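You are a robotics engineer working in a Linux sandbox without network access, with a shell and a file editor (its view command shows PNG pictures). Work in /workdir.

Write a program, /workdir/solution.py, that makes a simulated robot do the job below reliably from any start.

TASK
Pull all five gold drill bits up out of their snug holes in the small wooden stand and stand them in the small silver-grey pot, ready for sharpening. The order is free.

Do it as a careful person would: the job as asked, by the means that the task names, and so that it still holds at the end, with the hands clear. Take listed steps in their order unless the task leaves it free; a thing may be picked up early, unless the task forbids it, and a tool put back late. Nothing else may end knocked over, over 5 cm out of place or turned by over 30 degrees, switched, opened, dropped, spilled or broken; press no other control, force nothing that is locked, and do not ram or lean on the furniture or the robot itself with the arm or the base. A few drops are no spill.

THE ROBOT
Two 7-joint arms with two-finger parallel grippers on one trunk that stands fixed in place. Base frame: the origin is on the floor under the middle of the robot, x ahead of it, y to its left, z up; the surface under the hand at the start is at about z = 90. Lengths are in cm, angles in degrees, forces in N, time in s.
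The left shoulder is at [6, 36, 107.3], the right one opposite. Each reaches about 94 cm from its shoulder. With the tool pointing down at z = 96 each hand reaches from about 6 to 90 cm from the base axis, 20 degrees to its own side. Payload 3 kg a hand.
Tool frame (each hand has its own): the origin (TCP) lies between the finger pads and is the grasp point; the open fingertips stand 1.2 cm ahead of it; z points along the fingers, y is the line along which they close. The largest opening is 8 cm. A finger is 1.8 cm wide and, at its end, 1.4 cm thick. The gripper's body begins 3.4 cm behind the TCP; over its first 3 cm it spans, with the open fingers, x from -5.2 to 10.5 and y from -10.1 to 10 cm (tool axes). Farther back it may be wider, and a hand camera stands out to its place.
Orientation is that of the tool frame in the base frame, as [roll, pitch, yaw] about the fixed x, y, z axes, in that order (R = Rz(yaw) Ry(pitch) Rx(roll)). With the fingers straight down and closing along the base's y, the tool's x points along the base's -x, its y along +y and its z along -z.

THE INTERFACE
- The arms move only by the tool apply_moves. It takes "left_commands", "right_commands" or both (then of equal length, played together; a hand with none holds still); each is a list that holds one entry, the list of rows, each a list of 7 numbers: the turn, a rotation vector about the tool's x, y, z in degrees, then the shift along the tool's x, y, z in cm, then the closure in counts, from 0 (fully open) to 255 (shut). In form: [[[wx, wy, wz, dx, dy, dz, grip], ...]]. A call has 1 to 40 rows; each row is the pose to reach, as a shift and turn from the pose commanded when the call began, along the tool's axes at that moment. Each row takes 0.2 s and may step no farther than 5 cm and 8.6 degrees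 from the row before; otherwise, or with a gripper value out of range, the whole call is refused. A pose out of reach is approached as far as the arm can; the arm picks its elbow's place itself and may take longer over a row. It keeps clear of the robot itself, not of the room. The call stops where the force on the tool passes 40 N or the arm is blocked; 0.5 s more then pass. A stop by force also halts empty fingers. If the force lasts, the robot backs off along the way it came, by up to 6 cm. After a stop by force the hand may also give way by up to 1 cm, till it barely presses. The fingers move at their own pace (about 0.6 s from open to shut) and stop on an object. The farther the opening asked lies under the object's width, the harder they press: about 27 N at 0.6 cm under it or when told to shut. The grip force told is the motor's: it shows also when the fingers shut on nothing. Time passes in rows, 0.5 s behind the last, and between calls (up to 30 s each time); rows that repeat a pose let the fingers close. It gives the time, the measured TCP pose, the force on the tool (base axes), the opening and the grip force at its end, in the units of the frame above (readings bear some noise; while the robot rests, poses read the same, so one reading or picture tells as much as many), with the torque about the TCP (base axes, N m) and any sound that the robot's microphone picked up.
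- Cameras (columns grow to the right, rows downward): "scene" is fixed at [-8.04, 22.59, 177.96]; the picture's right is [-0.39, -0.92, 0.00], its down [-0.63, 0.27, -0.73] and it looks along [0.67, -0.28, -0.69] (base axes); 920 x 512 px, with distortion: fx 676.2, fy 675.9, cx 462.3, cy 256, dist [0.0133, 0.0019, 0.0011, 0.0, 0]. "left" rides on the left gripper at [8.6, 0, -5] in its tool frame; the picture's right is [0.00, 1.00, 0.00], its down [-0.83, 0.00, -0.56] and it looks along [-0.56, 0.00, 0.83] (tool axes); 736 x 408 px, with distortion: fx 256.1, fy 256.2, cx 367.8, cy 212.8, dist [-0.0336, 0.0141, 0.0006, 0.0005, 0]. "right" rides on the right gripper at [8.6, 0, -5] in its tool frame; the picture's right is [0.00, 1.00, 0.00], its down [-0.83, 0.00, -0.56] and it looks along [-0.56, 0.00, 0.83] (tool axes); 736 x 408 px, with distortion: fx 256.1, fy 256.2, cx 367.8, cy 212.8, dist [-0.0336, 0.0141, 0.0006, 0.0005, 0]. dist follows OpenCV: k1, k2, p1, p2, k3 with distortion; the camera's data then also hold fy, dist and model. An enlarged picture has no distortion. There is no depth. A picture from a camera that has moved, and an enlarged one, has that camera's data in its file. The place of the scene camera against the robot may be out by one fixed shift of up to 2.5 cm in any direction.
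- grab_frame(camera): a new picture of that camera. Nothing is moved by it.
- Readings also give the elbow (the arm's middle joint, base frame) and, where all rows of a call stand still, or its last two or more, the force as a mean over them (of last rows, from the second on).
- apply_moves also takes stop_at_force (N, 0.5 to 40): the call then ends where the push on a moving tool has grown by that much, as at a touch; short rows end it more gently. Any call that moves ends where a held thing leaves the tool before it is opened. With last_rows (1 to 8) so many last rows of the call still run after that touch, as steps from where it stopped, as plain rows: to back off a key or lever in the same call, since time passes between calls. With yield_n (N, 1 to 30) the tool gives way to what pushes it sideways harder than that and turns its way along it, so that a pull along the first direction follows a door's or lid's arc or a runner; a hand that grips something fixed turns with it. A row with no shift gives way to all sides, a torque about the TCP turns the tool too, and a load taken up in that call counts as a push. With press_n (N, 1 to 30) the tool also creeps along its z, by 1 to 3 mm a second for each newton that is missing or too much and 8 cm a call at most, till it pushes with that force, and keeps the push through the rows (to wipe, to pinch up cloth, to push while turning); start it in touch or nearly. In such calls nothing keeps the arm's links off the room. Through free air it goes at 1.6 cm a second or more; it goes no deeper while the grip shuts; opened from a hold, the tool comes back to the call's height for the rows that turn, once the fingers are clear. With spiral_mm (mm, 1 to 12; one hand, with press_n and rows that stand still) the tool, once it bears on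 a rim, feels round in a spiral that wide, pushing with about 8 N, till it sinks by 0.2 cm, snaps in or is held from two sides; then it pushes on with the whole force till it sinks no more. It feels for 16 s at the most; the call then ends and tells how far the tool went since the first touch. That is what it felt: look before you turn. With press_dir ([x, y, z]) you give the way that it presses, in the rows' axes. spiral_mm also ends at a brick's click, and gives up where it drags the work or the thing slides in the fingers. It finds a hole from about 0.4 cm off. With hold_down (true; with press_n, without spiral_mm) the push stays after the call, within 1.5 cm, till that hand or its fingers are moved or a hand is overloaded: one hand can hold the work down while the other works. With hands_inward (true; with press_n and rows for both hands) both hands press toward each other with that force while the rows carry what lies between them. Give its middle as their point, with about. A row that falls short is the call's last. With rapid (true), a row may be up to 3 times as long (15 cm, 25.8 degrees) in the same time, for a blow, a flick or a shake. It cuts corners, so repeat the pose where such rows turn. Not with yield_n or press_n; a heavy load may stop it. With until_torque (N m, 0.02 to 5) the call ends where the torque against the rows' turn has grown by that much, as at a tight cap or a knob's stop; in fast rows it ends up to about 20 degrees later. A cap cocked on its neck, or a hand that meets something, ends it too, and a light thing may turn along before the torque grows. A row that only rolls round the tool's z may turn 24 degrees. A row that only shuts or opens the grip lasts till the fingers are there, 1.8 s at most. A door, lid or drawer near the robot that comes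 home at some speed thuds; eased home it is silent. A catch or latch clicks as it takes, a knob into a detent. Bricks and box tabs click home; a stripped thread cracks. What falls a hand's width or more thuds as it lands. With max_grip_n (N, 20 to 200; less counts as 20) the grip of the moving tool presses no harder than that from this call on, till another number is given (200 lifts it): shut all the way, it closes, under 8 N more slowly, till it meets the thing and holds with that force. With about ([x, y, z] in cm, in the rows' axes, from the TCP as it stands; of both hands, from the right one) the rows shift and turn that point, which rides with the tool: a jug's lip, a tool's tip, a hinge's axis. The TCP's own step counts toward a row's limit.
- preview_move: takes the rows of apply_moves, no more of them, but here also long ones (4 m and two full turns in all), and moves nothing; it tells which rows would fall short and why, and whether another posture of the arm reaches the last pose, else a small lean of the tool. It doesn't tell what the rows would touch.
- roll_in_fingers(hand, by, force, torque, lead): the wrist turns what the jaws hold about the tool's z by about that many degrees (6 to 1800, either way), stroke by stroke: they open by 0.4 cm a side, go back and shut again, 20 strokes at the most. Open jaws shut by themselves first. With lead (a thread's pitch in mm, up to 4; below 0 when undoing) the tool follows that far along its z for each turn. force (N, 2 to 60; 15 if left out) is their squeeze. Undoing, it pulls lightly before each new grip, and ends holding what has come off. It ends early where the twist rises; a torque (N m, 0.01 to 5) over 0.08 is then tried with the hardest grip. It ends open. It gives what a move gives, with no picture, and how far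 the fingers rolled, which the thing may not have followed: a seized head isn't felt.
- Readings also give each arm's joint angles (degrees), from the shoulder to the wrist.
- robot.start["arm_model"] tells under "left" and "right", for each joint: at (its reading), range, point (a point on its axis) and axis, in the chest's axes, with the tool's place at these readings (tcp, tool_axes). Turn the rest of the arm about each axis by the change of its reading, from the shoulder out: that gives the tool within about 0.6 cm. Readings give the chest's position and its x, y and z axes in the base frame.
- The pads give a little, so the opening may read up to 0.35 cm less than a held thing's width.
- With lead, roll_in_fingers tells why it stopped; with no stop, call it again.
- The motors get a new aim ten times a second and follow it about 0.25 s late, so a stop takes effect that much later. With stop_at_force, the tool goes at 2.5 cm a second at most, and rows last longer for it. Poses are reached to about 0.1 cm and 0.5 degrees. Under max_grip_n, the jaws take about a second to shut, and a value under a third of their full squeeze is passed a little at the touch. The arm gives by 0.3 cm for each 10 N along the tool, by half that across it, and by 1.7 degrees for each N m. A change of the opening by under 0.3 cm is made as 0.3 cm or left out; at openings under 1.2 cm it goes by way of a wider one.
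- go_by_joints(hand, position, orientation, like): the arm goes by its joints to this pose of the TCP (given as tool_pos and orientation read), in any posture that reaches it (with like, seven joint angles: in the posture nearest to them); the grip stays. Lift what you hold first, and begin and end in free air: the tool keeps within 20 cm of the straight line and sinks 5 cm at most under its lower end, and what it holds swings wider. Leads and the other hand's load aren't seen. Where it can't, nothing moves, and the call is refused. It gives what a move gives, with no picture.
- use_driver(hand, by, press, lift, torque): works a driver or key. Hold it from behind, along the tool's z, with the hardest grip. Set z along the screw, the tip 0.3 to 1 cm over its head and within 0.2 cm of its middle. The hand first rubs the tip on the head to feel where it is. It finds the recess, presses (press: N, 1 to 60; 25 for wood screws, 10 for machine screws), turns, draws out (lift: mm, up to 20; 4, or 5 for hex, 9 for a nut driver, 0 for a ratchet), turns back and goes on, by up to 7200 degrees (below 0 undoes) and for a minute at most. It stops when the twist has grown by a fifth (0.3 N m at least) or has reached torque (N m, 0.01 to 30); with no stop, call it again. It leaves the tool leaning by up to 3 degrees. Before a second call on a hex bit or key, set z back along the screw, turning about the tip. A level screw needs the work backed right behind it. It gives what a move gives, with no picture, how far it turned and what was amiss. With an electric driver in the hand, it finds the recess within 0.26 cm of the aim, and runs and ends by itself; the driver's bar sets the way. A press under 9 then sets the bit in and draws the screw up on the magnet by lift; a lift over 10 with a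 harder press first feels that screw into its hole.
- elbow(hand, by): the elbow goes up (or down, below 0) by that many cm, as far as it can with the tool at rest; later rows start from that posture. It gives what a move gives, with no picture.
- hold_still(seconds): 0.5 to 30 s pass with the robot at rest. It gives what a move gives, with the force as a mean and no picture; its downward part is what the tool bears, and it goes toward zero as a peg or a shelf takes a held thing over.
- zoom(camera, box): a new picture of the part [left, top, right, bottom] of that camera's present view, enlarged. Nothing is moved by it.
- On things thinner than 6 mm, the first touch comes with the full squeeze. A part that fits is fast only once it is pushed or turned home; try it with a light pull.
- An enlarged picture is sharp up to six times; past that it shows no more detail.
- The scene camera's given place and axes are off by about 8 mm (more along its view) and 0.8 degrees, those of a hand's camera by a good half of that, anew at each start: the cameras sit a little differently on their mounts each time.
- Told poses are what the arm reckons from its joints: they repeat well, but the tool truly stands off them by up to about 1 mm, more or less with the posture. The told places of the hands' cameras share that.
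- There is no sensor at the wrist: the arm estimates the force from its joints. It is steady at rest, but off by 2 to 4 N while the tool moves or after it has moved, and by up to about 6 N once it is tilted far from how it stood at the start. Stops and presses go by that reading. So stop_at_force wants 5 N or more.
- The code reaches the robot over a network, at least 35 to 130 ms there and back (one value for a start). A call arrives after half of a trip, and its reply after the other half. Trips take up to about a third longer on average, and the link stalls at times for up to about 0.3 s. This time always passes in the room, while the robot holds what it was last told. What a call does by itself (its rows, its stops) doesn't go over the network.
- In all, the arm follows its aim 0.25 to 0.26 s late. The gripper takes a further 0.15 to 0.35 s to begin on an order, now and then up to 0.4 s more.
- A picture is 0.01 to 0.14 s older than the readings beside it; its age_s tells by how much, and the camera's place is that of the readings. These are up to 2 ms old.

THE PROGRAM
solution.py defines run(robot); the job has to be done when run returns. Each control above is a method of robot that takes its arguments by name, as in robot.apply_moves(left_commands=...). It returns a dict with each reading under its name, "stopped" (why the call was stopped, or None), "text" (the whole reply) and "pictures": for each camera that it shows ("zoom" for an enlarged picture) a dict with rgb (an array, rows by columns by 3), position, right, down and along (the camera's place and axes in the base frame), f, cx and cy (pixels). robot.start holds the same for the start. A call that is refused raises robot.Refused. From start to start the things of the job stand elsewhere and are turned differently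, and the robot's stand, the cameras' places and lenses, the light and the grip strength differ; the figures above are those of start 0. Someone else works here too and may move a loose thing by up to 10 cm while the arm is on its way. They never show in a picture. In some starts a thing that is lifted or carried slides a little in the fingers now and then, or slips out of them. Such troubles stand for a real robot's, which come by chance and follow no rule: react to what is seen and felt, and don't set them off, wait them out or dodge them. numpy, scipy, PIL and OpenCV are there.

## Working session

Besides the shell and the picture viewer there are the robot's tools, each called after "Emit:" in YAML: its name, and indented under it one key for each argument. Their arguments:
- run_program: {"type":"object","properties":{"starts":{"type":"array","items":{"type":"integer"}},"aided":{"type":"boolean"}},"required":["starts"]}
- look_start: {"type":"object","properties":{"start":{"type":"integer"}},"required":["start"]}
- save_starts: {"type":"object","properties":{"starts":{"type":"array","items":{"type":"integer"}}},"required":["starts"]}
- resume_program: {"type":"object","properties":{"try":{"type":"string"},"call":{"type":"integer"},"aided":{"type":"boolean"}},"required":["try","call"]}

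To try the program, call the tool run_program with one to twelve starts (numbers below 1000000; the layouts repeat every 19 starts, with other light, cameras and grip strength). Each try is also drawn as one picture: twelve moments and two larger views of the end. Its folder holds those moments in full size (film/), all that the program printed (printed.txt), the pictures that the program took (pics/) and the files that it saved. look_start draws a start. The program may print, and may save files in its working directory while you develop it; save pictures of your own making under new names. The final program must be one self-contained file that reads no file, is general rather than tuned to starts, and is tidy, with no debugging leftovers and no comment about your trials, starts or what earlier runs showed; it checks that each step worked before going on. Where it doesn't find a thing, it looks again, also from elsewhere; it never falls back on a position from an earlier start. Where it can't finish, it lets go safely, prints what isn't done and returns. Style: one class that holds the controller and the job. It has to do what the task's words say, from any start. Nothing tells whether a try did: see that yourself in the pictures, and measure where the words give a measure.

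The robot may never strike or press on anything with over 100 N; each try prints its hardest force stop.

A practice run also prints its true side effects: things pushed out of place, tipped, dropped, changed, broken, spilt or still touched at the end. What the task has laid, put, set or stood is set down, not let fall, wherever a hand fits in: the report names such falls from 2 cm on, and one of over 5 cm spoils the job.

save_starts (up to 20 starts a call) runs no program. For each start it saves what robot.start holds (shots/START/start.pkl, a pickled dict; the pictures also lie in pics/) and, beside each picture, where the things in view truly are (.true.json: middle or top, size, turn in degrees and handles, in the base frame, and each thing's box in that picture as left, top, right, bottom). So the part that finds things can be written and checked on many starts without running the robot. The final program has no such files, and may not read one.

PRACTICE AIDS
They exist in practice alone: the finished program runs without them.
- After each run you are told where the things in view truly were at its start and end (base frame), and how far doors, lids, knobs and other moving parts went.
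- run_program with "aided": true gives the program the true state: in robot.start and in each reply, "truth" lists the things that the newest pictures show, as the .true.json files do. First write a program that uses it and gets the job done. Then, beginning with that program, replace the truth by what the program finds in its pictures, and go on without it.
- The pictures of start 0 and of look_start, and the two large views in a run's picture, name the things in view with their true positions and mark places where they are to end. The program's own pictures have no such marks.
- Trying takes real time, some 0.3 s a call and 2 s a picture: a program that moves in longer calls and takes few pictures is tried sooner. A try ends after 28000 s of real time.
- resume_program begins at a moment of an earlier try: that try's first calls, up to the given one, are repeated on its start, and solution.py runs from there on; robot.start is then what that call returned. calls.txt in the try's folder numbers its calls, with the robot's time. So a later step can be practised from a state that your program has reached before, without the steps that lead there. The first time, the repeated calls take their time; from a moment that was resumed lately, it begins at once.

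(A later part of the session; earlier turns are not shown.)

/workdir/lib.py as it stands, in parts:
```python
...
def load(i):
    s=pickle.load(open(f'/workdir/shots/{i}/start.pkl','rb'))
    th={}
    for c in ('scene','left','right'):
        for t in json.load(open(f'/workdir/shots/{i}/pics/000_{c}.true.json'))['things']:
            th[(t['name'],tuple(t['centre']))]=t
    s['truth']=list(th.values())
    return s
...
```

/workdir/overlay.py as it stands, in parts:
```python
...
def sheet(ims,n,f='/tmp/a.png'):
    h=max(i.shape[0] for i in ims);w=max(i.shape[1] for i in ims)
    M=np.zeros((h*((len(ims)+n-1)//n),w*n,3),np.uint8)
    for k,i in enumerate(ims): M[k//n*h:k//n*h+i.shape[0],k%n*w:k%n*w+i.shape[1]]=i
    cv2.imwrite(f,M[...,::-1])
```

View /tmp/a.png

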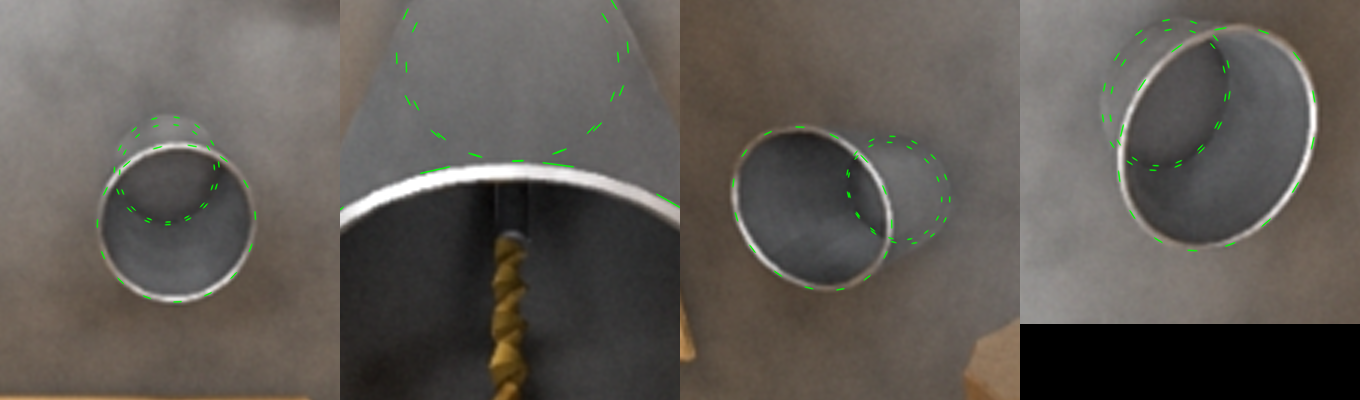

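```bash
cd /workdir; ls; cat lib.py; cat standfit.py; cat potfit.py
```

```text
__pycache__
armmodel.py
cams.py
handviews.pkl
lib.py
ov1.py
ov2.py
ov3.py
overlay.py
phys0.pkl
pics
plan_dev.py
potfit.py
runs
shots
solution.py
standfit.py
start0
summ.py
summ2.py
survey0.pkl
survey1.pkl
tri.py
import numpy as np, pickle, json, cv2
from scipy.spatial.transform import Rotation as Ro
np.set_printoptions(precision=2,suppress=True,linewidth=200)
def load(i):
    s=pickle.load(open(f'/workdir/shots/{i}/start.pkl','rb'))
    th={}
    for c in ('scene','left','right'):
        for t in json.load(open(f'/workdir/shots/{i}/pics/000_{c}.true.json'))['things']:
            th[(t['name'],tuple(t['centre']))]=t
    s['truth']=list(th.values())
    return s
def bench(truth):
    bits=sorted([t for t in truth if t['name']=='drill bit'],key=lambda t:t['size'][0])
    o=np.mean([b['centre'][:2] for b in bits],0); a=np.radians(bits[0]['yaw']+90)
    T=np.eye(4); T[:3,:3]=Ro.from_euler('z',a).as_matrix(); T[:2,3]=o
    return T
def tf(T,P): return np.asarray(P,float)@T[:3,:3].T+T[:3,3]
def project(c,P):
    d=np.asarray(P,float)-c['position']; z=d@np.array(c['along']); x=d@np.array(c['right'])/z; y=d@np.array(c['down'])/z
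    k=c.get('dist'); 
    if k is not None and len(k):
        r2=x*x+y*y; g=1+k[0]*r2+k[1]*r2*r2+k[4]*r2**3
        x,y=x*g+2*k[2]*x*y+k[3]*(r2+2*x*x),y*g+k[2]*(r2+2*y*y)+2*k[3]*x*y
    return np.stack([c['cx']+c['f']*x,c['cy']+c.get('fy',c['f'])*y],-1),z
def ray(c,uv):
    K=np.array([[c['f'],0,c['cx']],[0,c.get('fy',c['f']),c['cy']],[0,0,1]])
    k=c.get('dist'); k=np.zeros(5) if k is None else np.array(k,float)
    n=cv2.undistortPoints(np.array(uv,float).reshape(-1,1,2),K,k).reshape(-1,2)
    d=n[:,:1]*np.array(c['right'])+n[:,1:]*np.array(c['down'])+np.array(c['along'])
    return d/np.linalg.norm(d,axis=1,keepdims=True)
class Arm:
    def __init__(s,start,h):
        m=start['arm_model'][h]; c=np.array([0,0,107.3])
        s.at=np.radians(m['at']); s.ax=np.array(m['axis']); s.ax/=np.linalg.norm(s.ax,axis=1)[:,None]; s.pt=np.array(m['point'])+c
        s.tcp=np.array(m['tcp'])+c; s.R=Ro.from_matrix(np.array(m['tool_axes']).T).as_matrix(); s.rng=np.radians(m['range'])
    def fk(s,q):
        R=np.eye(3);t=np.zeros(3);A=[];P=[]
        for i in range(7):
            A.append(R@s.ax[i]);P.append(R@s.pt[i]+t)
            Q=Ro.from_rotvec(s.ax[i]*(q[i]-s.at[i])).as_matrix(); t=t+R@(s.pt[i]-Q@s.pt[i]); R=R@Q
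        p=R@s.tcp+t; A=np.array(A);P=np.array(P)
        return p,R@s.R,np.vstack([np.cross(A,p-P).T,A.T])
    def ik(s,q,p,R,W=np.ones(7)):
        q=q.copy()
        for _ in range(20):
            a,B,J=s.fk(q); e=np.r_[p-a,Ro.from_matrix(R@B.T).as_rotvec()]
            if abs(e).max()<1e-4: break
            q+=W*np.linalg.pinv(J*W)@e if 0 else W*(np.linalg.pinv(J*W)@e)
        return q
from lib import *
from scipy.optimize import least_squares
from scipy.ndimage import map_coordinates
G=dict(r=1.4,zt=4.8,a=2.5,v0=-8,v1=14,zp=.8,bias=0)
import sys
KB=float(sys.argv[1]) if __name__=='__main__' else .7
POSTS=np.arange(-6,13,3.)
def woodness(rgb):
    f=cv2.GaussianBlur(rgb.astype(np.float32),(0,0),.8)
    return (f[...,0]-KB*f[...,2])/400
def corrected(c,m):
    R=np.stack([c['right'],c['down'],c['along']],1); d=dict(c); d['position']=c['position']+R@m[:3]
    d['right'],d['down'],d['along']=(R@Ro.from_rotvec(m[3:]).as_matrix()).T
    return d
def frame(x):
    T=np.eye(4); T[:3,:3]=Ro.from_euler('z',x[3]).as_matrix(); T[:3,3]=x[:3]; return T
ANG=np.linspace(0,2*np.pi,24,endpoint=False); CIRC=np.stack([np.cos(ANG),np.sin(ANG),0*ANG],1)
def edges(eye,g):
    P=[];D=[]
    for v in POSTS:
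        P.append([0,v,g['zt']]+g['r']*CIRC); D.append(np.cross([0,0,1],CIRC))
        e=eye[:2]-[0,v]; a=np.arctan2(e[1],e[0]); b=np.arccos(min(1,g['r']/np.linalg.norm(e)))
        for s in(a-b,a+b):
            P.append([[g['r']*np.cos(s),v+g['r']*np.sin(s),z] for z in np.linspace(1.4,4.4,6)]); D.append([[0,0,1]]*6)
    C=np.array([[-g['a'],g['v0']],[g['a'],g['v0']],[g['a'],g['v1']],[-g['a'],g['v1']]])
    for i,n in enumerate((10,30,10,30)):
        for z in(0,g['zp']):
            a,b=np.r_[C[i],z],np.r_[C[(i+1)%4],z]; P.append(a+(b-a)*np.linspace(.08,.92,n)[:,None]); D.append([(b-a)/np.linalg.norm(b-a)]*n)
    return np.vstack(P),np.vstack(D)
def silhouette(c,T,g,S=3):
    h,w=c['rgb'].shape[:2]; m=np.zeros((h*S,w*S),np.uint8)
    parts=[np.vstack([[0,v,z]+g['r']*CIRC for z in(g['zp'],g['zt'])]) for v in POSTS]
    parts+=[np.array([[u,v+k,z] for u in(-g['a'],g['a']) for k in(0,(g['v1']-g['v0'])/6) for z in(0,g['zp'])]) for v in np.linspace(g['v0'],g['v1'],7)[:-1]]
    for p in parts: cv2.fillConvexPoly(m,cv2.convexHull(np.int32(np.round((project(c,tf(T,p))[0]+.5)*S-.5))),1)
    b=np.zeros((h,w),np.uint8)
    for k,v in enumerate(POSTS[:5]): cv2.fillConvexPoly(b,cv2.convexHull(np.int32(np.round(project(c,tf(T,np.vstack([[0,v,z]+.8*CIRC for z in(4.8,14.5-.8*k)])))[0]))),1)
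    return m,b
def measure(c,W,T,g,reach):
    eye=tf(np.linalg.inv(T),c['position']); P,D=edges(eye,g)
    uv=project(c,tf(T,P))[0]; t=project(c,tf(T,P+.01*D))[0]-uv; n=t[:,::-1]*[1,-1]/np.linalg.norm(t,axis=1)[:,None]
    m,b=silhouette(c,T,g); at=lambda q:map_coordinates(m,((q+.5)*3-.5).T[::-1],order=0)
    n[at(uv+1.2*n)>at(uv-1.2*n)]*=-1
    h,w=W.shape
    ok=(at(uv+.8*n)==0)&(at(uv+4*n)==0)&(at(uv-.8*n)==1)&(at(uv-3*n)==1)&(map_coordinates(b,(uv+2*n).T[::-1],order=0)==0)&(uv>reach+3).all(1)&(uv<[w-reach-4,h-reach-4]).all(1)
    s=np.arange(-reach,reach+.01,.25); Q=uv[:,None]+s[None,:,None]*n[:,None]
    f=lambda o:map_coordinates(W,(Q+o*n[:,None]).transpose(2,0,1)[::-1],order=1)
    d=f(-1)-f(1); k=d.argmax(1); ok&=(d.max(1)>.02)&(k>0)&(k<len(s)-1)
    return np.flatnonzero(ok),(uv+s[k][:,None]*n)[ok],n[ok],eye
def fit(pics,x0,g=G,free=(),m0=np.zeros(6),prior=None,verbose=True):
    Ws=[woodness(c['rgb']) for c in pics]; x=np.r_[x0,m0,[g[k] for k in free]]
    GG=lambda x:{**g,**dict(zip(free,x[10:]))}
    for reach in(14,10,6,4,3,3):
        M=[measure(corrected(c,x[4:10]),W,frame(x),GG(x),reach) for c,W in zip(pics,Ws)]
        def res(x):
            r=[((project(corrected(c,x[4:10]),tf(frame(x),edges(eye,GG(x))[0][i]))[0]-uv)*n).sum(1)+GG(x)['bias'] for c,(i,uv,n,eye) in zip(pics,M)]
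            return np.concatenate(r+[x[4:7]/.5,x[7:10]/.01,[(x[2]-90)/.1]])
        o=least_squares(res,x,loss='soft_l1',f_scale=.5,x_scale='jac'); x=o.x
    if verbose: print([len(m[0]) for m in M],'med res',np.median(abs(o.fun)).round(2))
    return x,M
if __name__=='__main__':
    np.set_printoptions(precision=3)
    log=pickle.load(open('survey0.pkl','rb')); P=[list(r['pictures'].values())[0] for r in log]
    ph=pickle.load(open('phys0.pkl','rb')); Q=[l[1]['pictures']['left'] for l in ph]
    pics=[P[0],P[2],P[4],P[7],Q[0],Q[18],Q[20],Q[24],Q[30]]
    x,M=fit(pics,[75,24,90,0],free=tuple(G)); print(x[:4],x[4:7],np.degrees(x[7:10]),x[10:])
    x,M=fit(pics,[75,24,90,0],free=('bias',)); print(x[:4],x[4:7],np.degrees(x[7:10]),x[10])
    from overlay import sheet
    ims=[]
    for c,(i,uv,n,e) in zip(pics,M):
        im=cv2.resize(c['rgb'],None,fx=2,fy=2,interpolation=cv2.INTER_CUBIC).copy()
        for p in uv: cv2.circle(im,tuple(np.int32(p*2+.5)),1,(0,255,0),-1)
        a=np.int32(uv.mean(0)*2); ims.append(im[max(0,a[1]-150):a[1]+150,max(0,a[0]-340):a[0]+340])
    sheet([ims[k] for k in(2,3,5,8)],2)
from lib import *
from standfit import corrected
from scipy.optimize import least_squares
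from scipy.ndimage import map_coordinates
m=np.r_[0.012,0.188,0.033,np.radians([0.028,0.095,-0.052])]
log=pickle.load(open('survey0.pkl','rb')); P=[list(r['pictures'].values())[0] for r in log]
ph=pickle.load(open('phys0.pkl','rb')); Q=[l[1]['pictures']['left'] for l in ph]
S=pickle.load(open('survey1.pkl','rb'))
V=[corrected(c,m) for c in [P[0],Q[3],Q[4],Q[9],S[0],S[2],S[3],S[4]]]
a=np.linspace(0,6.283,60,endpoint=False); C=np.stack([np.cos(a),np.sin(a),0*a],1)
x=np.array([60.45,29.85,98.4,2.85])
for reach in(5,3,3):
    M=[]
    for c in V:
        g=cv2.GaussianBlur(c['rgb'].astype('f').mean(-1),(0,0),.7)
        uv=project(c,x[:3]+x[3]*C)[0]; t=np.roll(uv,1,0)-np.roll(uv,-1,0); n=t[:,::-1]*[1,-1]/np.linalg.norm(t,axis=1)[:,None]
        s=np.arange(-reach,reach+.1,.2); f=lambda o:map_coordinates(g,(uv[:,None]+(s+o)[None,:,None]*n[:,None]).transpose(2,0,1)[::-1],order=1)
        r=2*f(0)-f(-2)-f(2); k=r.argmax(1); ok=r.max(1)>12
        M.append((ok,uv+s[k][:,None]*n,n))
    o=least_squares(lambda x:np.concatenate([((project(c,x[:3]+x[3]*C)[0]-uv)*n).sum(1)[ok] for c,(ok,uv,n) in zip(V,M)]),x,loss='cauchy',f_scale=.5); x=o.x
print(x.round(3),np.median(abs(o.fun)),[m[0].sum() for m in M])
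from overlay import *
I=np.eye(4); L=[x[:3]+2.97*C,np.r_[x[:2],90]+2.45*C,np.r_[x[:2],90.4]+2.2*C]
ims=[]
for c in (V[0],V[2],V[5],V[7]):
    im=draw(c,I,[l[k:k+2] for l in L for k in range(0,58,4)],s=3); u=np.int32(project(c,np.r_[x[:2],95][None])[0][0]*3); ims.append(im[max(0,u[1]-200):u[1]+200,max(0,u[0]-170):u[0]+170])
sheet(ims,4)
```

```bash
cd /workdir; cat armmodel.py; cat plan_dev.py; cat overlay.py; cat solution.py; ls shots/0 shots/0/pics; ls runs
```

```text
from lib import *
def unit(v): return v/np.linalg.norm(v,axis=-1,keepdims=True)
def link_balls(pt,ax):
    S,P3,E,W,F=pt[0],pt[2],pt[3],pt[4],pt[6]
    up=unit(P3-S); fore=ax[4]*np.sign(ax[4]@(W-E)); back=ax[6]*np.sign(ax[6]@(W-F)); J=F+10.7*back; P4=W-38.4*fore
    B=[]
    B+=[(1,S+k*ax[1],6.2) for k in(-7,-2.5,2.5,7)]
    B+=[(1,S+k*up,6.3) for k in(9,14,19)]
    B+=[(2,S+k*up,6) for k in(23,)]+[(2,(S+25*up+E)/2+k*ax[3],5.5) for k in (-3,3)]
    B+=[(3,E+k*ax[3],5.7) for k in(-6,-2,2,6)]
    B+=[(3,(P4+7*fore+E)/2+k*ax[3],5.5) for k in (-3,3)]+[(3,P4+k*fore,6) for k in(9,13)]
    B+=[(4,W-a*fore+SG*b*ax[5],r) for a,b,r in((22,0,6),(18,3,5.5),(14,6.5,4.3),(10.5,8,4),(7,8.5,4.3),(3.5,8,5),(0,7.5,5.7),(0,4,5.7))]
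    B+=[(5,W+SG*0*ax[5],5.4),(5,(W+J)/2,5.2)]+[(5,J+k*back,5) for k in(-1,3.5)]
    return B
SG=-1
def hand_balls(w):
    B=[(x,y,-4.3,.85) for x in(-1,1) for y in np.linspace(-9.4,9.4,17)]
    B+=[(0,y,z,r) for z,r in((-6,2.2),(-8.7,2.7)) for y in np.linspace(-10.5+r,10.5-r,9)]
    B+=[(x,y,z,1.2) for x in(-1.1,1.1) for y in(-9.2,9.2) for z in (-6,-8,-10)]
    B+=[(-4.25,y,z,1.45) for y in(-.7,.7) for z in(-5.7,-7.5)]+[(9.4,0,-6.8,2.1)]+[(x,0,-10.7+.4*x,.85) for x in(3.5,5,6.5)]
    B+=[(0,0,-13.8,4.9),(0,-8,-11.8,2.6)]+[(x,y,-13.6,2.5) for x in(-1.3,1.3) for y in(4.5,7)]
    for s in(-1,1):
        B+=[(x,s*(w/2+.72),z,.75) for x in(-.35,.35) for z in(.55,-.1)]+[(0,s*(w/2+1.5),-1.5,1.05),(0,s*(w/2+1.7),-2.8,1.15)]
    return np.array(B,float)
if __name__=='__main__':
    from overlay import sheet
    ims=[]
    for i,h,box in((36,'left',(380,0,920,400)),(12,'right',(150,0,690,400)),(7,'right',(0,112,920,512)),(6,'left',(120,0,920,400))):
        s=load(i); c=s['pictures']['scene']; im=c['rgb'].copy()
        for h in('left','right'):
            A=Arm(s,h); B=[(p,r) for _,p,r in link_balls(A.pt,A.ax)]+[(A.tcp+A.R@b[:3],b[3]) for b in hand_balls(8)]
            m=np.zeros(im.shape[:2],np.uint8)
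            for p,r in B:
                uv,z=project(c,p[None])
                if z[0]<12: continue
                d=unit(p-c['position']); e=unit(np.cross(d,[0,0,1])); f=np.cross(d,e); t=np.linspace(0,6.28,30)[:,None]
                cv2.fillConvexPoly(m,np.int32(project(c,p+r*(e*np.cos(t)+f*np.sin(t)))[0].clip(-3000,3000)),1)
            cv2.drawContours(im,cv2.findContours(m,cv2.RETR_LIST,cv2.CHAIN_APPROX_NONE)[0],-1,(0,255,0),1)
        ims.append(cv2.resize(im,None,fx=.8,fy=.8,interpolation=cv2.INTER_AREA))
    sheet(ims,2)
from lib import *
import armmodel
from armmodel import unit
BOXES=np.array([(-52,19,-130,130,80,90),(19,40,-130,130,80,200),(-2.5,19,-16,130,149.5,190),(4,19,-6,-4,141,150),
 (-41,-3,-40,-18,90,93),(-39,-19,-39,-19,106,109),(-26.5,-24,-38,-20,109,111.5),(-19,-6,-33.5,-24.5,102,109),(-37,-4,-35.5,-22.5,134.5,152),(-37.5,9,-37,-21,151,162),
 (-27,-23,-23,-20,141,145),(-41,-36,-31,-27,141,147),(-39,-21,22,40,90,91),(-37,-23,24,38,91,100),(-38,-35,25,37,105,112),(-40,-37,30,32,93.5,97),
 (-2.5,2.5,-8,14,90,90.8),(-1.4,1.4,-7.4,13.4,90,94.8),(-50,-40,-5,3,90,91),(-12,2,26,40,90,94)],float)
# cylinders: axis, centre, radius, half length
CYL=[(1,(-30,10,106),7.5,1.25),(1,(-30,10,106),2.6,1.75),(1,(-30,31,106),.85,21),(1,(-30,31,106),6.6,7.6),(1,(-30,31,106),5.3,9),(1,(-30,52,106),7.5,1.5),
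 (2,(-10.5,-29,114),3.1,21),(2,(2.5,-29,142),6.5,10),(2,(-30,-29,127),6.8,8),(2,(-47,11,92.4),2.4,2.4)]
def sdf(P):
    d=np.full(P.shape[:-1],99.,np.float32)
    for b in BOXES:
        q=abs(P-(b[::2]+b[1::2])/2)-(b[1::2]-b[::2])/2
        d=np.minimum(d,np.linalg.norm(np.maximum(q,0),axis=-1)+np.minimum(q.max(-1),0))
    for ax,c,r,h in CYL:
        e=P-c; a=abs(e[...,ax])-h; b=np.sqrt((e*e).sum(-1)-e[...,ax]**2+1e-9)-r
        d=np.minimum(d,np.hypot(np.maximum(a,0),np.maximum(b,0))+np.minimum(np.maximum(a,b),0))
    return d
def rot(ax,a):
    K=np.cross(np.eye(3),ax); return np.eye(3)+np.sin(a)[:,None,None]*K+(1-np.cos(a))[:,None,None]*(K@K)
class BArm:
    def __init__(s,start,h,T):
        A=Arm(start,h); Ti=np.linalg.inv(T); s.pt=tf(Ti,A.pt); s.ax=A.ax@T[:3,:3]; s.tcp=tf(Ti,A.tcp); s.R=T[:3,:3].T@A.R; s.at=A.at; s.rng=A.rng
        s.sg=A.ax[0,2]; armmodel.SG=s.sg; B=armmodel.link_balls(s.pt,s.ax); s.bl=np.array([b[0] for b in B]); s.bp=np.array([b[1] for b in B]); s.br=np.array([b[2] for b in B])
    def fk(s,q):
        n=len(q); R=np.tile(np.eye(3),(n,1,1)); t=np.zeros((n,3)); Rs=[];ts=[]
        for i in range(7):
            Q=rot(s.ax[i],q[:,i]-s.at[i]); t=t+np.einsum('nij,nj->ni',R,s.pt[i]-Q@s.pt[i]); R=R@Q; Rs.append(R); ts.append(t)
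        return np.stack(Rs,1),np.stack(ts,1)
    def ik(s,q,p,Rg,it=40):
        lo,hi=s.rng[:,0]+.15,s.rng[:,1]-.15
        for k in range(it):
            R,t=s.fk(q); a=R[:,6]@s.tcp+t[:,6]; A=np.einsum('nkij,kj->nki',R,s.ax); P=np.einsum('nkij,kj->nki',R,s.pt)+t
            e=np.hstack([(p-a)/30,Ro.from_matrix(Rg@(R[:,6]@s.R).transpose(0,2,1)).as_rotvec()])
            J=np.concatenate([np.cross(A,a[:,None]-P)/30,A],2)
            dq=(J@np.linalg.solve(J.transpose(0,2,1)@J+.002*np.eye(6),e[...,None]))[...,0]
            q=np.clip(q+dq/np.maximum(1,abs(dq).max(1,keepdims=True)/.4),lo,hi)
        return q,abs(e).max(1)<.003
    def balls(s,q):
        R,t=s.fk(q); return np.einsum('nkij,kj->nki',R[:,s.bl],s.bp)+t[:,s.bl]
def place_candidates(n,pot,L,d,rng,drop=0,phis=None):
    def disc(r): a=rng.uniform(0,6.283,n); return np.stack([np.cos(a),np.sin(a)],1)*r*np.sqrt(rng.uniform(.2,1,n))[:,None]
    foot=np.c_[pot+disc(2-d/2),np.full(n,90.4)]; rim=np.c_[pot+disc(2.3-d/2),np.full(n,98.5)]; a=unit(rim-foot)
    roll=rng.uniform(0,6.283,n); phi=np.radians(rng.uniform(-90,90,n) if phis is None else rng.choice(phis,n))
    y=unit(np.cross(a,np.c_[np.cos(roll),np.sin(roll),0*roll])); x0=np.cross(y,-a)
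    z=-a*np.cos(phi)[:,None]+x0*np.sin(phi)[:,None]; x=np.cross(y,z)
    return foot+a*(L-.7+drop),np.stack([x,y,z],2),a,phi
if __name__=='__main__':
    rng=np.random.default_rng(0)
    for i,h in((13,'left'),(15,'left'),(12,'right'),(14,'right'),(18,'left'),(16,'left'),(10,'left'),(5,'left')):
        s=load(i); T=bench(s['truth']); A=BArm(s,h,T); pot=tf(np.linalg.inv(T),[t['centre'] for t in s['truth'] if 'pot' in t['name']][0])[:2]
        for L,d,drop in((10.3,.6,0),(10.3,.6,1.5),(10.3,.6,3.5),(13.5,1,0)):
            H=armmodel.hand_balls(d+.8); H[:,1]*=-A.sg
            p,R,a,phi=place_candidates(6000,pot,L,d,rng,drop)
            HP=np.einsum('nij,kj->nki',R,H[:,:3])+p[:,None]
            c=(sdf(HP)-H[:,3]).min(1); k=np.flatnonzero(c>-.3); k=k[np.argsort(-c[k])[:700]]; p,R,a,phi,HP,c=p[k],R[k],a[k],phi[k],HP[k],c[k]
            for t in (2,4,6,8,10):
                c=np.minimum(c,(sdf(HP+t*a[:,None])-H[:,3]).min(1))
            for t in np.arange(0,10,1.): c=np.minimum(c,sdf(p+t*a)-d/2)
            k=np.argsort(-c)[:200]; k=k[c[k]>0]
            if not len(k): print(i,L,drop,'none'); continue
            kk=np.repeat(k,8); q,ok=A.ik(rng.uniform(A.rng[:,0]*.7,A.rng[:,1]*.8,(len(kk),7)),p[kk],R[kk])
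            q2,ok2=A.ik(q,p[kk]+10*a[kk],R[kk],10)
            ca=np.minimum((sdf(A.balls(q))-A.br).min(1),(sdf(A.balls(q2))-A.br).min(1))
            tot=np.where(ok&ok2,np.minimum(c[kk],ca-.7),-9); j=tot.argmax(); m=kk[j]
            print(i,pot,L,drop,'hand best %.2f'%c.max(),'with arm %.2f'%tot[j],'phi %d lean %d'%(np.degrees(phi[m]),np.degrees(np.arccos(a[m,2]))),'z',R[m,:,2],'x',R[m,:,0],'n>.5:',len(set(kk[tot>.5])))
from tri import *
import sys
def boxl(u0,u1,v0,v1,z0,z1):
    C=np.array([[u,v,z] for u in(u0,u1) for v in(v0,v1) for z in(z0,z1)])
    return [np.linspace(C[i],C[j],12) for i in range(8) for j in range(i) if bin(i^j).count('1')==1]
def cyl(a,b,r,r2=None):
    r2=r if r2 is None else r2
    a=np.array(a,float);b=np.array(b,float);d=(b-a)/np.linalg.norm(b-a);e=np.cross(d,[1,0,0] if abs(d[0])<.9 else[0,1,0]);e/=np.linalg.norm(e);f=np.cross(d,e)
    t=np.linspace(0,2*np.pi,41)[:,None];c=e*np.cos(t)+f*np.sin(t)
    return [a+r*c,b+r2*c]+[np.linspace(a+r*c[k],b+r2*c[k],12) for k in(0,10,20,30)]
def draw(c,T,L,col=(0,255,0),s=1,im=None):
    if im is None: im=cv2.resize(c['rgb'],None,fx=s,fy=s,interpolation=cv2.INTER_CUBIC).copy()
    for l in L:
        uv,z=project(c,tf(T,l)); d=tf(T,l)-c['position']; ok=z>0.5*np.linalg.norm(d,axis=1)
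        for i in range(len(l)-1):
            if ok[i] and ok[i+1]: cv2.line(im,tuple(np.int32(((uv[i]+.5)*s-.5)*16)),tuple(np.int32(((uv[i+1]+.5)*s-.5)*16)),col,1,cv2.LINE_AA,4)
    return im
def sheet(ims,n,f='/tmp/a.png'):
    h=max(i.shape[0] for i in ims);w=max(i.shape[1] for i in ims)
    M=np.zeros((h*((len(ims)+n-1)//n),w*n,3),np.uint8)
    for k,i in enumerate(ims): M[k//n*h:k//n*h+i.shape[0],k%n*w:k%n*w+i.shape[1]]=i
    cv2.imwrite(f,M[...,::-1])
import sys; sys.path.insert(0,'/workdir')
from lib import *
def run(robot):
    s=robot.start
    st={'p':np.array(s['left_tool_pos']),'R':Ro.from_euler('xyz',s['left_orientation'],degrees=True).as_matrix()}
    log=[]
    def go(p,R,grip=0):
        p=np.array(p)+[75,24,0]
        d=st['R'].T@(np.array(p)-st['p']); w=Ro.from_matrix(st['R'].T@R).as_rotvec(degrees=True)
        n=int(max(np.linalg.norm(d)/3,np.linalg.norm(w)/6))+1
        r=robot.apply_moves(left_commands=[[[*map(float,w*k/n),*map(float,d*k/n),grip] for k in range(1,n+1)]])
        st['p']=np.array(p,float); st['R']=R
        if r['stopped']: print(r['text'])
        log.append(robot.grab_frame(camera='left')['pictures']['left'])
    D=np.diag([-1.,1,-1])
    def RR(yaw=0,pitch=0): return Ro.from_euler('yz',[-pitch,yaw],degrees=True).as_matrix()@D
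    go([-22,15,124],RR(0,-25))
    go([-34,15,122],RR(0,-10))
    go([-30,10,122],RR(90,-10))
    go([-28,0,122],RR(90,10))
    go([-22,2,122],RR(-90,10))
    go([-20,2,130],RR(-90,50))
    go([-20,5,132],RR(0,50))
    go([-20,10,134],RR(0,75))
    pickle.dump(log,open('log.pkl','wb'))
shots/0:
pics
start.pkl

shots/0/pics:
000_left.json
000_left.png
000_left.true.json
000_right.json
000_right.png
000_right.true.json
000_scene.json
000_scene.png
000_scene.true.json
003_start0
004_start9
005_start12
006_start0
007_start0
```

View /workdir/start0/pics/000_scene.png

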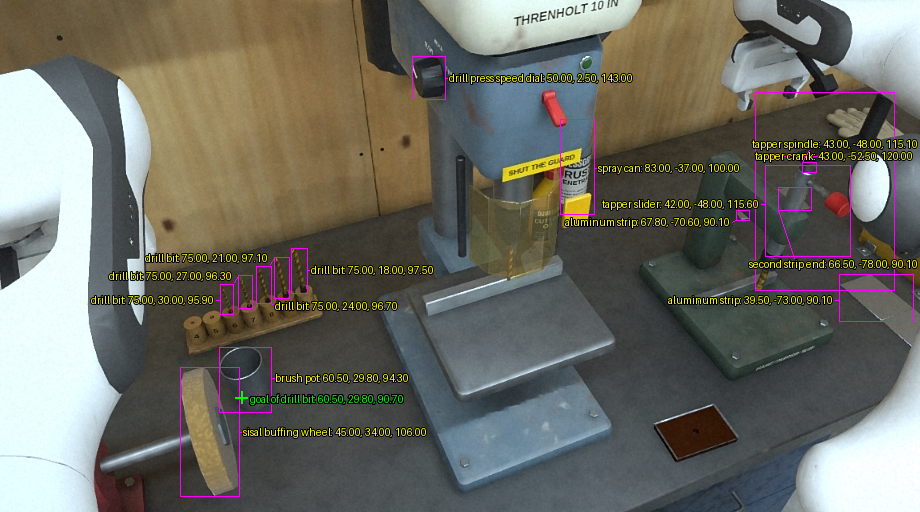

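```bash
cd /workdir; python -c "
from lib import *
from overlay import sheet
ims=[cv2.resize(load(i)['pictures']['scene']['rgb'],None,fx=.55,fy=.55,interpolation=cv2.INTER_AREA) for i in range(1,19)]
sheet(ims[:12],3)
s=load(0); print(s.keys()); print(s['pictures']['scene'].keys()); print(s['truth']); print(s['arm_model']['left'])
"
```

```text
dict_keys(['stopped', 'text', 'time', 'left_tool_pos', 'left_orientation', 'left_force', 'left_moment', 'left_width', 'left_grasp_force', 'left_joint angles', 'left_elbow', 'right_tool_pos', 'right_orientation', 'right_force', 'right_moment', 'right_width', 'right_grasp_force', 'right_joint angles', 'right_elbow', 'chest position', 'chest axes', 'pictures', 'arm_model', 'truth'])
dict_keys(['position', 'right', 'down', 'along', 'f', 'cx', 'cy', 'fy', 'dist', 'model', 'age_s', 'rgb'])
[{'name': 'drill bit', 'centre': [75.0, 18.0, 97.5], 'size': [1.0, 1.0, 13.5], 'yaw': -90.0, 'tilt': 0, 'foot_top_z': [90.8, 104.3]}, {'name': 'brush pot', 'centre': [60.5, 29.8, 94.3], 'size': [6.0, 5.8, 8.5], 'yaw': 162.0, 'tilt': 0, 'foot_top_z': [90.0, 98.5]}, {'name': 'drill bit', 'centre': [75.0, 21.0, 97.1], 'size': [0.9, 0.9, 12.7], 'yaw': -90.0, 'tilt': 0, 'foot_top_z': [90.8, 103.5]}, {'name': 'drill bit', 'centre': [75.0, 24.0, 96.7], 'size': [0.8, 0.8, 11.9], 'yaw': -90.0, 'tilt': 0, 'foot_top_z': [90.8, 102.7]}, {'name': 'drill bit', 'centre': [75.0, 27.0, 96.3], 'size': [0.7, 0.7, 11.1], 'yaw': -90.0, 'tilt': 0, 'foot_top_z': [90.8, 101.9]}, {'name': 'drill bit', 'centre': [75.0, 30.0, 95.9], 'size': [0.6, 0.6, 10.3], 'yaw': -90.0, 'tilt': 0, 'foot_top_z': [90.8, 101.1]}, {'name': 'tapper crank', 'centre': [43.0, -52.5, 120.0], 'handles': [[43.0, -57.0, 128.4]], 'moves': 'turns', 'axis': [0.0, 0.0, -1.0], 'pivot': [43.0, -48.0, 120.0],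 'now': 0.0, 'shut_open': [0.0, 360.0]}, {'name': 'sisal buffing wheel', 'centre': [45.0, 34.0, 106.0], 'moves': 'turns', 'axis': [0.0, -1.0, 0.0], 'pivot': [45.0, 34.0, 106.0], 'now': 0.0, 'shut_open': [0.0, 360.0]}, {'name': 'tapper spindle', 'centre': [43.0, -48.0, 115.1], 'moves': 'slides', 'axis': [0.0, 0.0, -1.0], 'now': 0.0, 'shut_open': [0.0, 1.2]}, {'name': 'tapper slider', 'centre': [42.0, -48.0, 115.6], 'handles': [[36.8, -48.0, 120.5]], 'moves': 'slides', 'axis': [0.0, 0.0, -1.0], 'now': 0.04, 'shut_open': [0.0, 4.1]}, {'name': 'aluminum strip', 'centre': [67.8, -70.6, 90.1], 'size': [7.0, 9.0, 0.3], 'yaw': -10.0, 'tilt': 0, 'foot_top_z': [90.0, 90.3], 'box': [265, 98, 341, 166]}, {'name': 'second strip end', 'centre': [66.5, -78.0, 90.1], 'moves': 'turns', 'axis': [-0.98, 0.17, 0.0], 'pivot': [67.0, -75.0, 90.3], 'now': 0.0, 'shut_open': [0.0, 130.0], 'box': [213, 89, 268, 155]}, {'name': 'spray can', 'centre': [83.0, -37.0, 100.0], 'size': [6.2, 6.2, 20.0], 'yaw': -90.0, 'tilt': 0, 'foot_top_z': [90.0, 110.0], 'box': [500, 210, 659, 366]}, {'name': 'buffing machine switch', 'centre': [36.4, 55.0, 95.2], 'handles': [[35.6, 55.0, 94.9]], 'moves': 'turns', 'axis': [0.0, 1.0, 0.0], 'pivot': [38.0, 55.0, 96.0], 'now': -0.0, 'shut_open': [0.0, 50.0]}, {'name': 'aluminum strip', 'centre': [39.5, -73.0, 90.1], 'size': [7.0, 9.0, 0.3], 'yaw': -90.0, 'tilt': 0, 'foot_top_z': [90.0, 90.3]}, {'name': 'drill press speed dial', 'centre': [50.0, 2.5, 143.0], 'handles': [[50.0, 2.7, 143.0]], 'moves': 'turns', 'axis': [0.0, -1.0, 0.0], 'pivot': [50.0, 1.2, 143.0], 'now': 0.0, 'shut_open': [0.0, 120.0]}]
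{'at': [-2.66, -25.38, -3.71, 110.25, -1.58, 95.03, -6.17], 'range': [[-164.0, 164.0], [-99.0, 99.0], [-164.0, 164.0], [6.0, 174.0], [-164.0, 164.0], [-33.0, 179.0], [-209.0, 119.0]], 'point': [[6.0, 36.0, 0.0], [6.0, 36.0, 0.0], [-7.53, 35.37, 28.55], [-0.12, 36.25, 32.08], [37.16, 40.5, 43.69], [37.16, 40.5, 43.69], [45.91, 41.44, 33.0]], 'axis': [[0.0, 0.0, -1.0], [-0.0464, 0.9989, 0.0], [0.4281, 0.0199, -0.9035], [-0.1047, 0.9941, -0.0277], [-0.9903, -0.1068, -0.0885], [-0.1072, 0.9942, -0.0003], [-0.0008, 0.0002, 1.0]], 'slides': [False, False, False, False, False, False, False], 'tcp': [45.92, 41.44, 23.0], 'tool_axes': [[-1.0, 0.0003, -0.0008], [0.0003, 1.0, -0.0002], [0.0008, -0.0002, -1.0]]}
```

View /tmp/a.png

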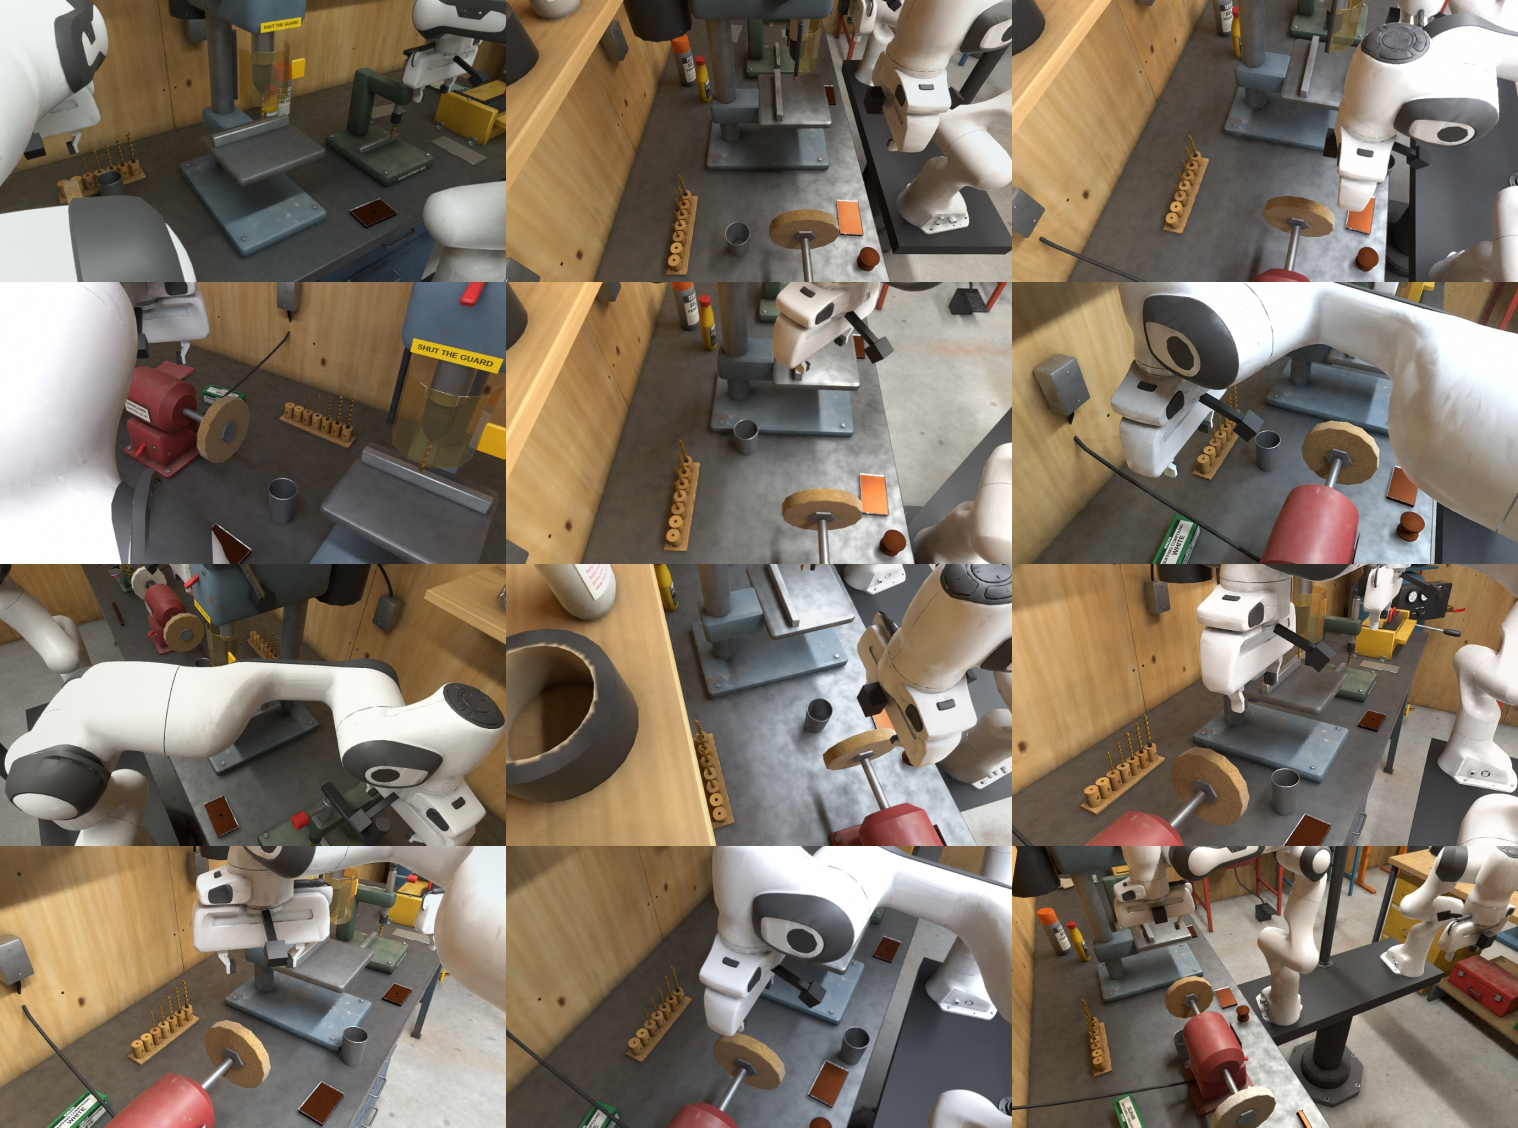

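```bash
cd /workdir; python - <<'E'
from lib import *
from overlay import sheet
ph=pickle.load(open('phys0.pkl','rb')); Q=[l[1]['pictures']['left'] for l in ph]
print([(i,l[0]) for i,l in enumerate(ph)])
sheet([Q[k]['rgb'] for k in (2,3,5,20)],2)
E
```

```text
[(0, 'pre'), (1, 'shut'), (2, 'held'), (3, 'hover'), (4, 'down'), (5, 'after'), (6, 'pre'), (7, 'shut'), (8, 'held'), (9, 'hover'), (10, 'down'), (11, 'after'), (12, 'pre'), (13, 'shut'), (14, 'held'), (15, 'hover'), (16, 'down'), (17, 'after'), (18, 'pre'), (19, 'shut'), (20, 'held'), (21, 'hover'), (22, 'down'), (23, 'after'), (24, 'pre'), (25, 'shut'), (26, 'held'), (27, 'hover'), (28, 'down'), (29, 'after'), (30, 'end')]
```

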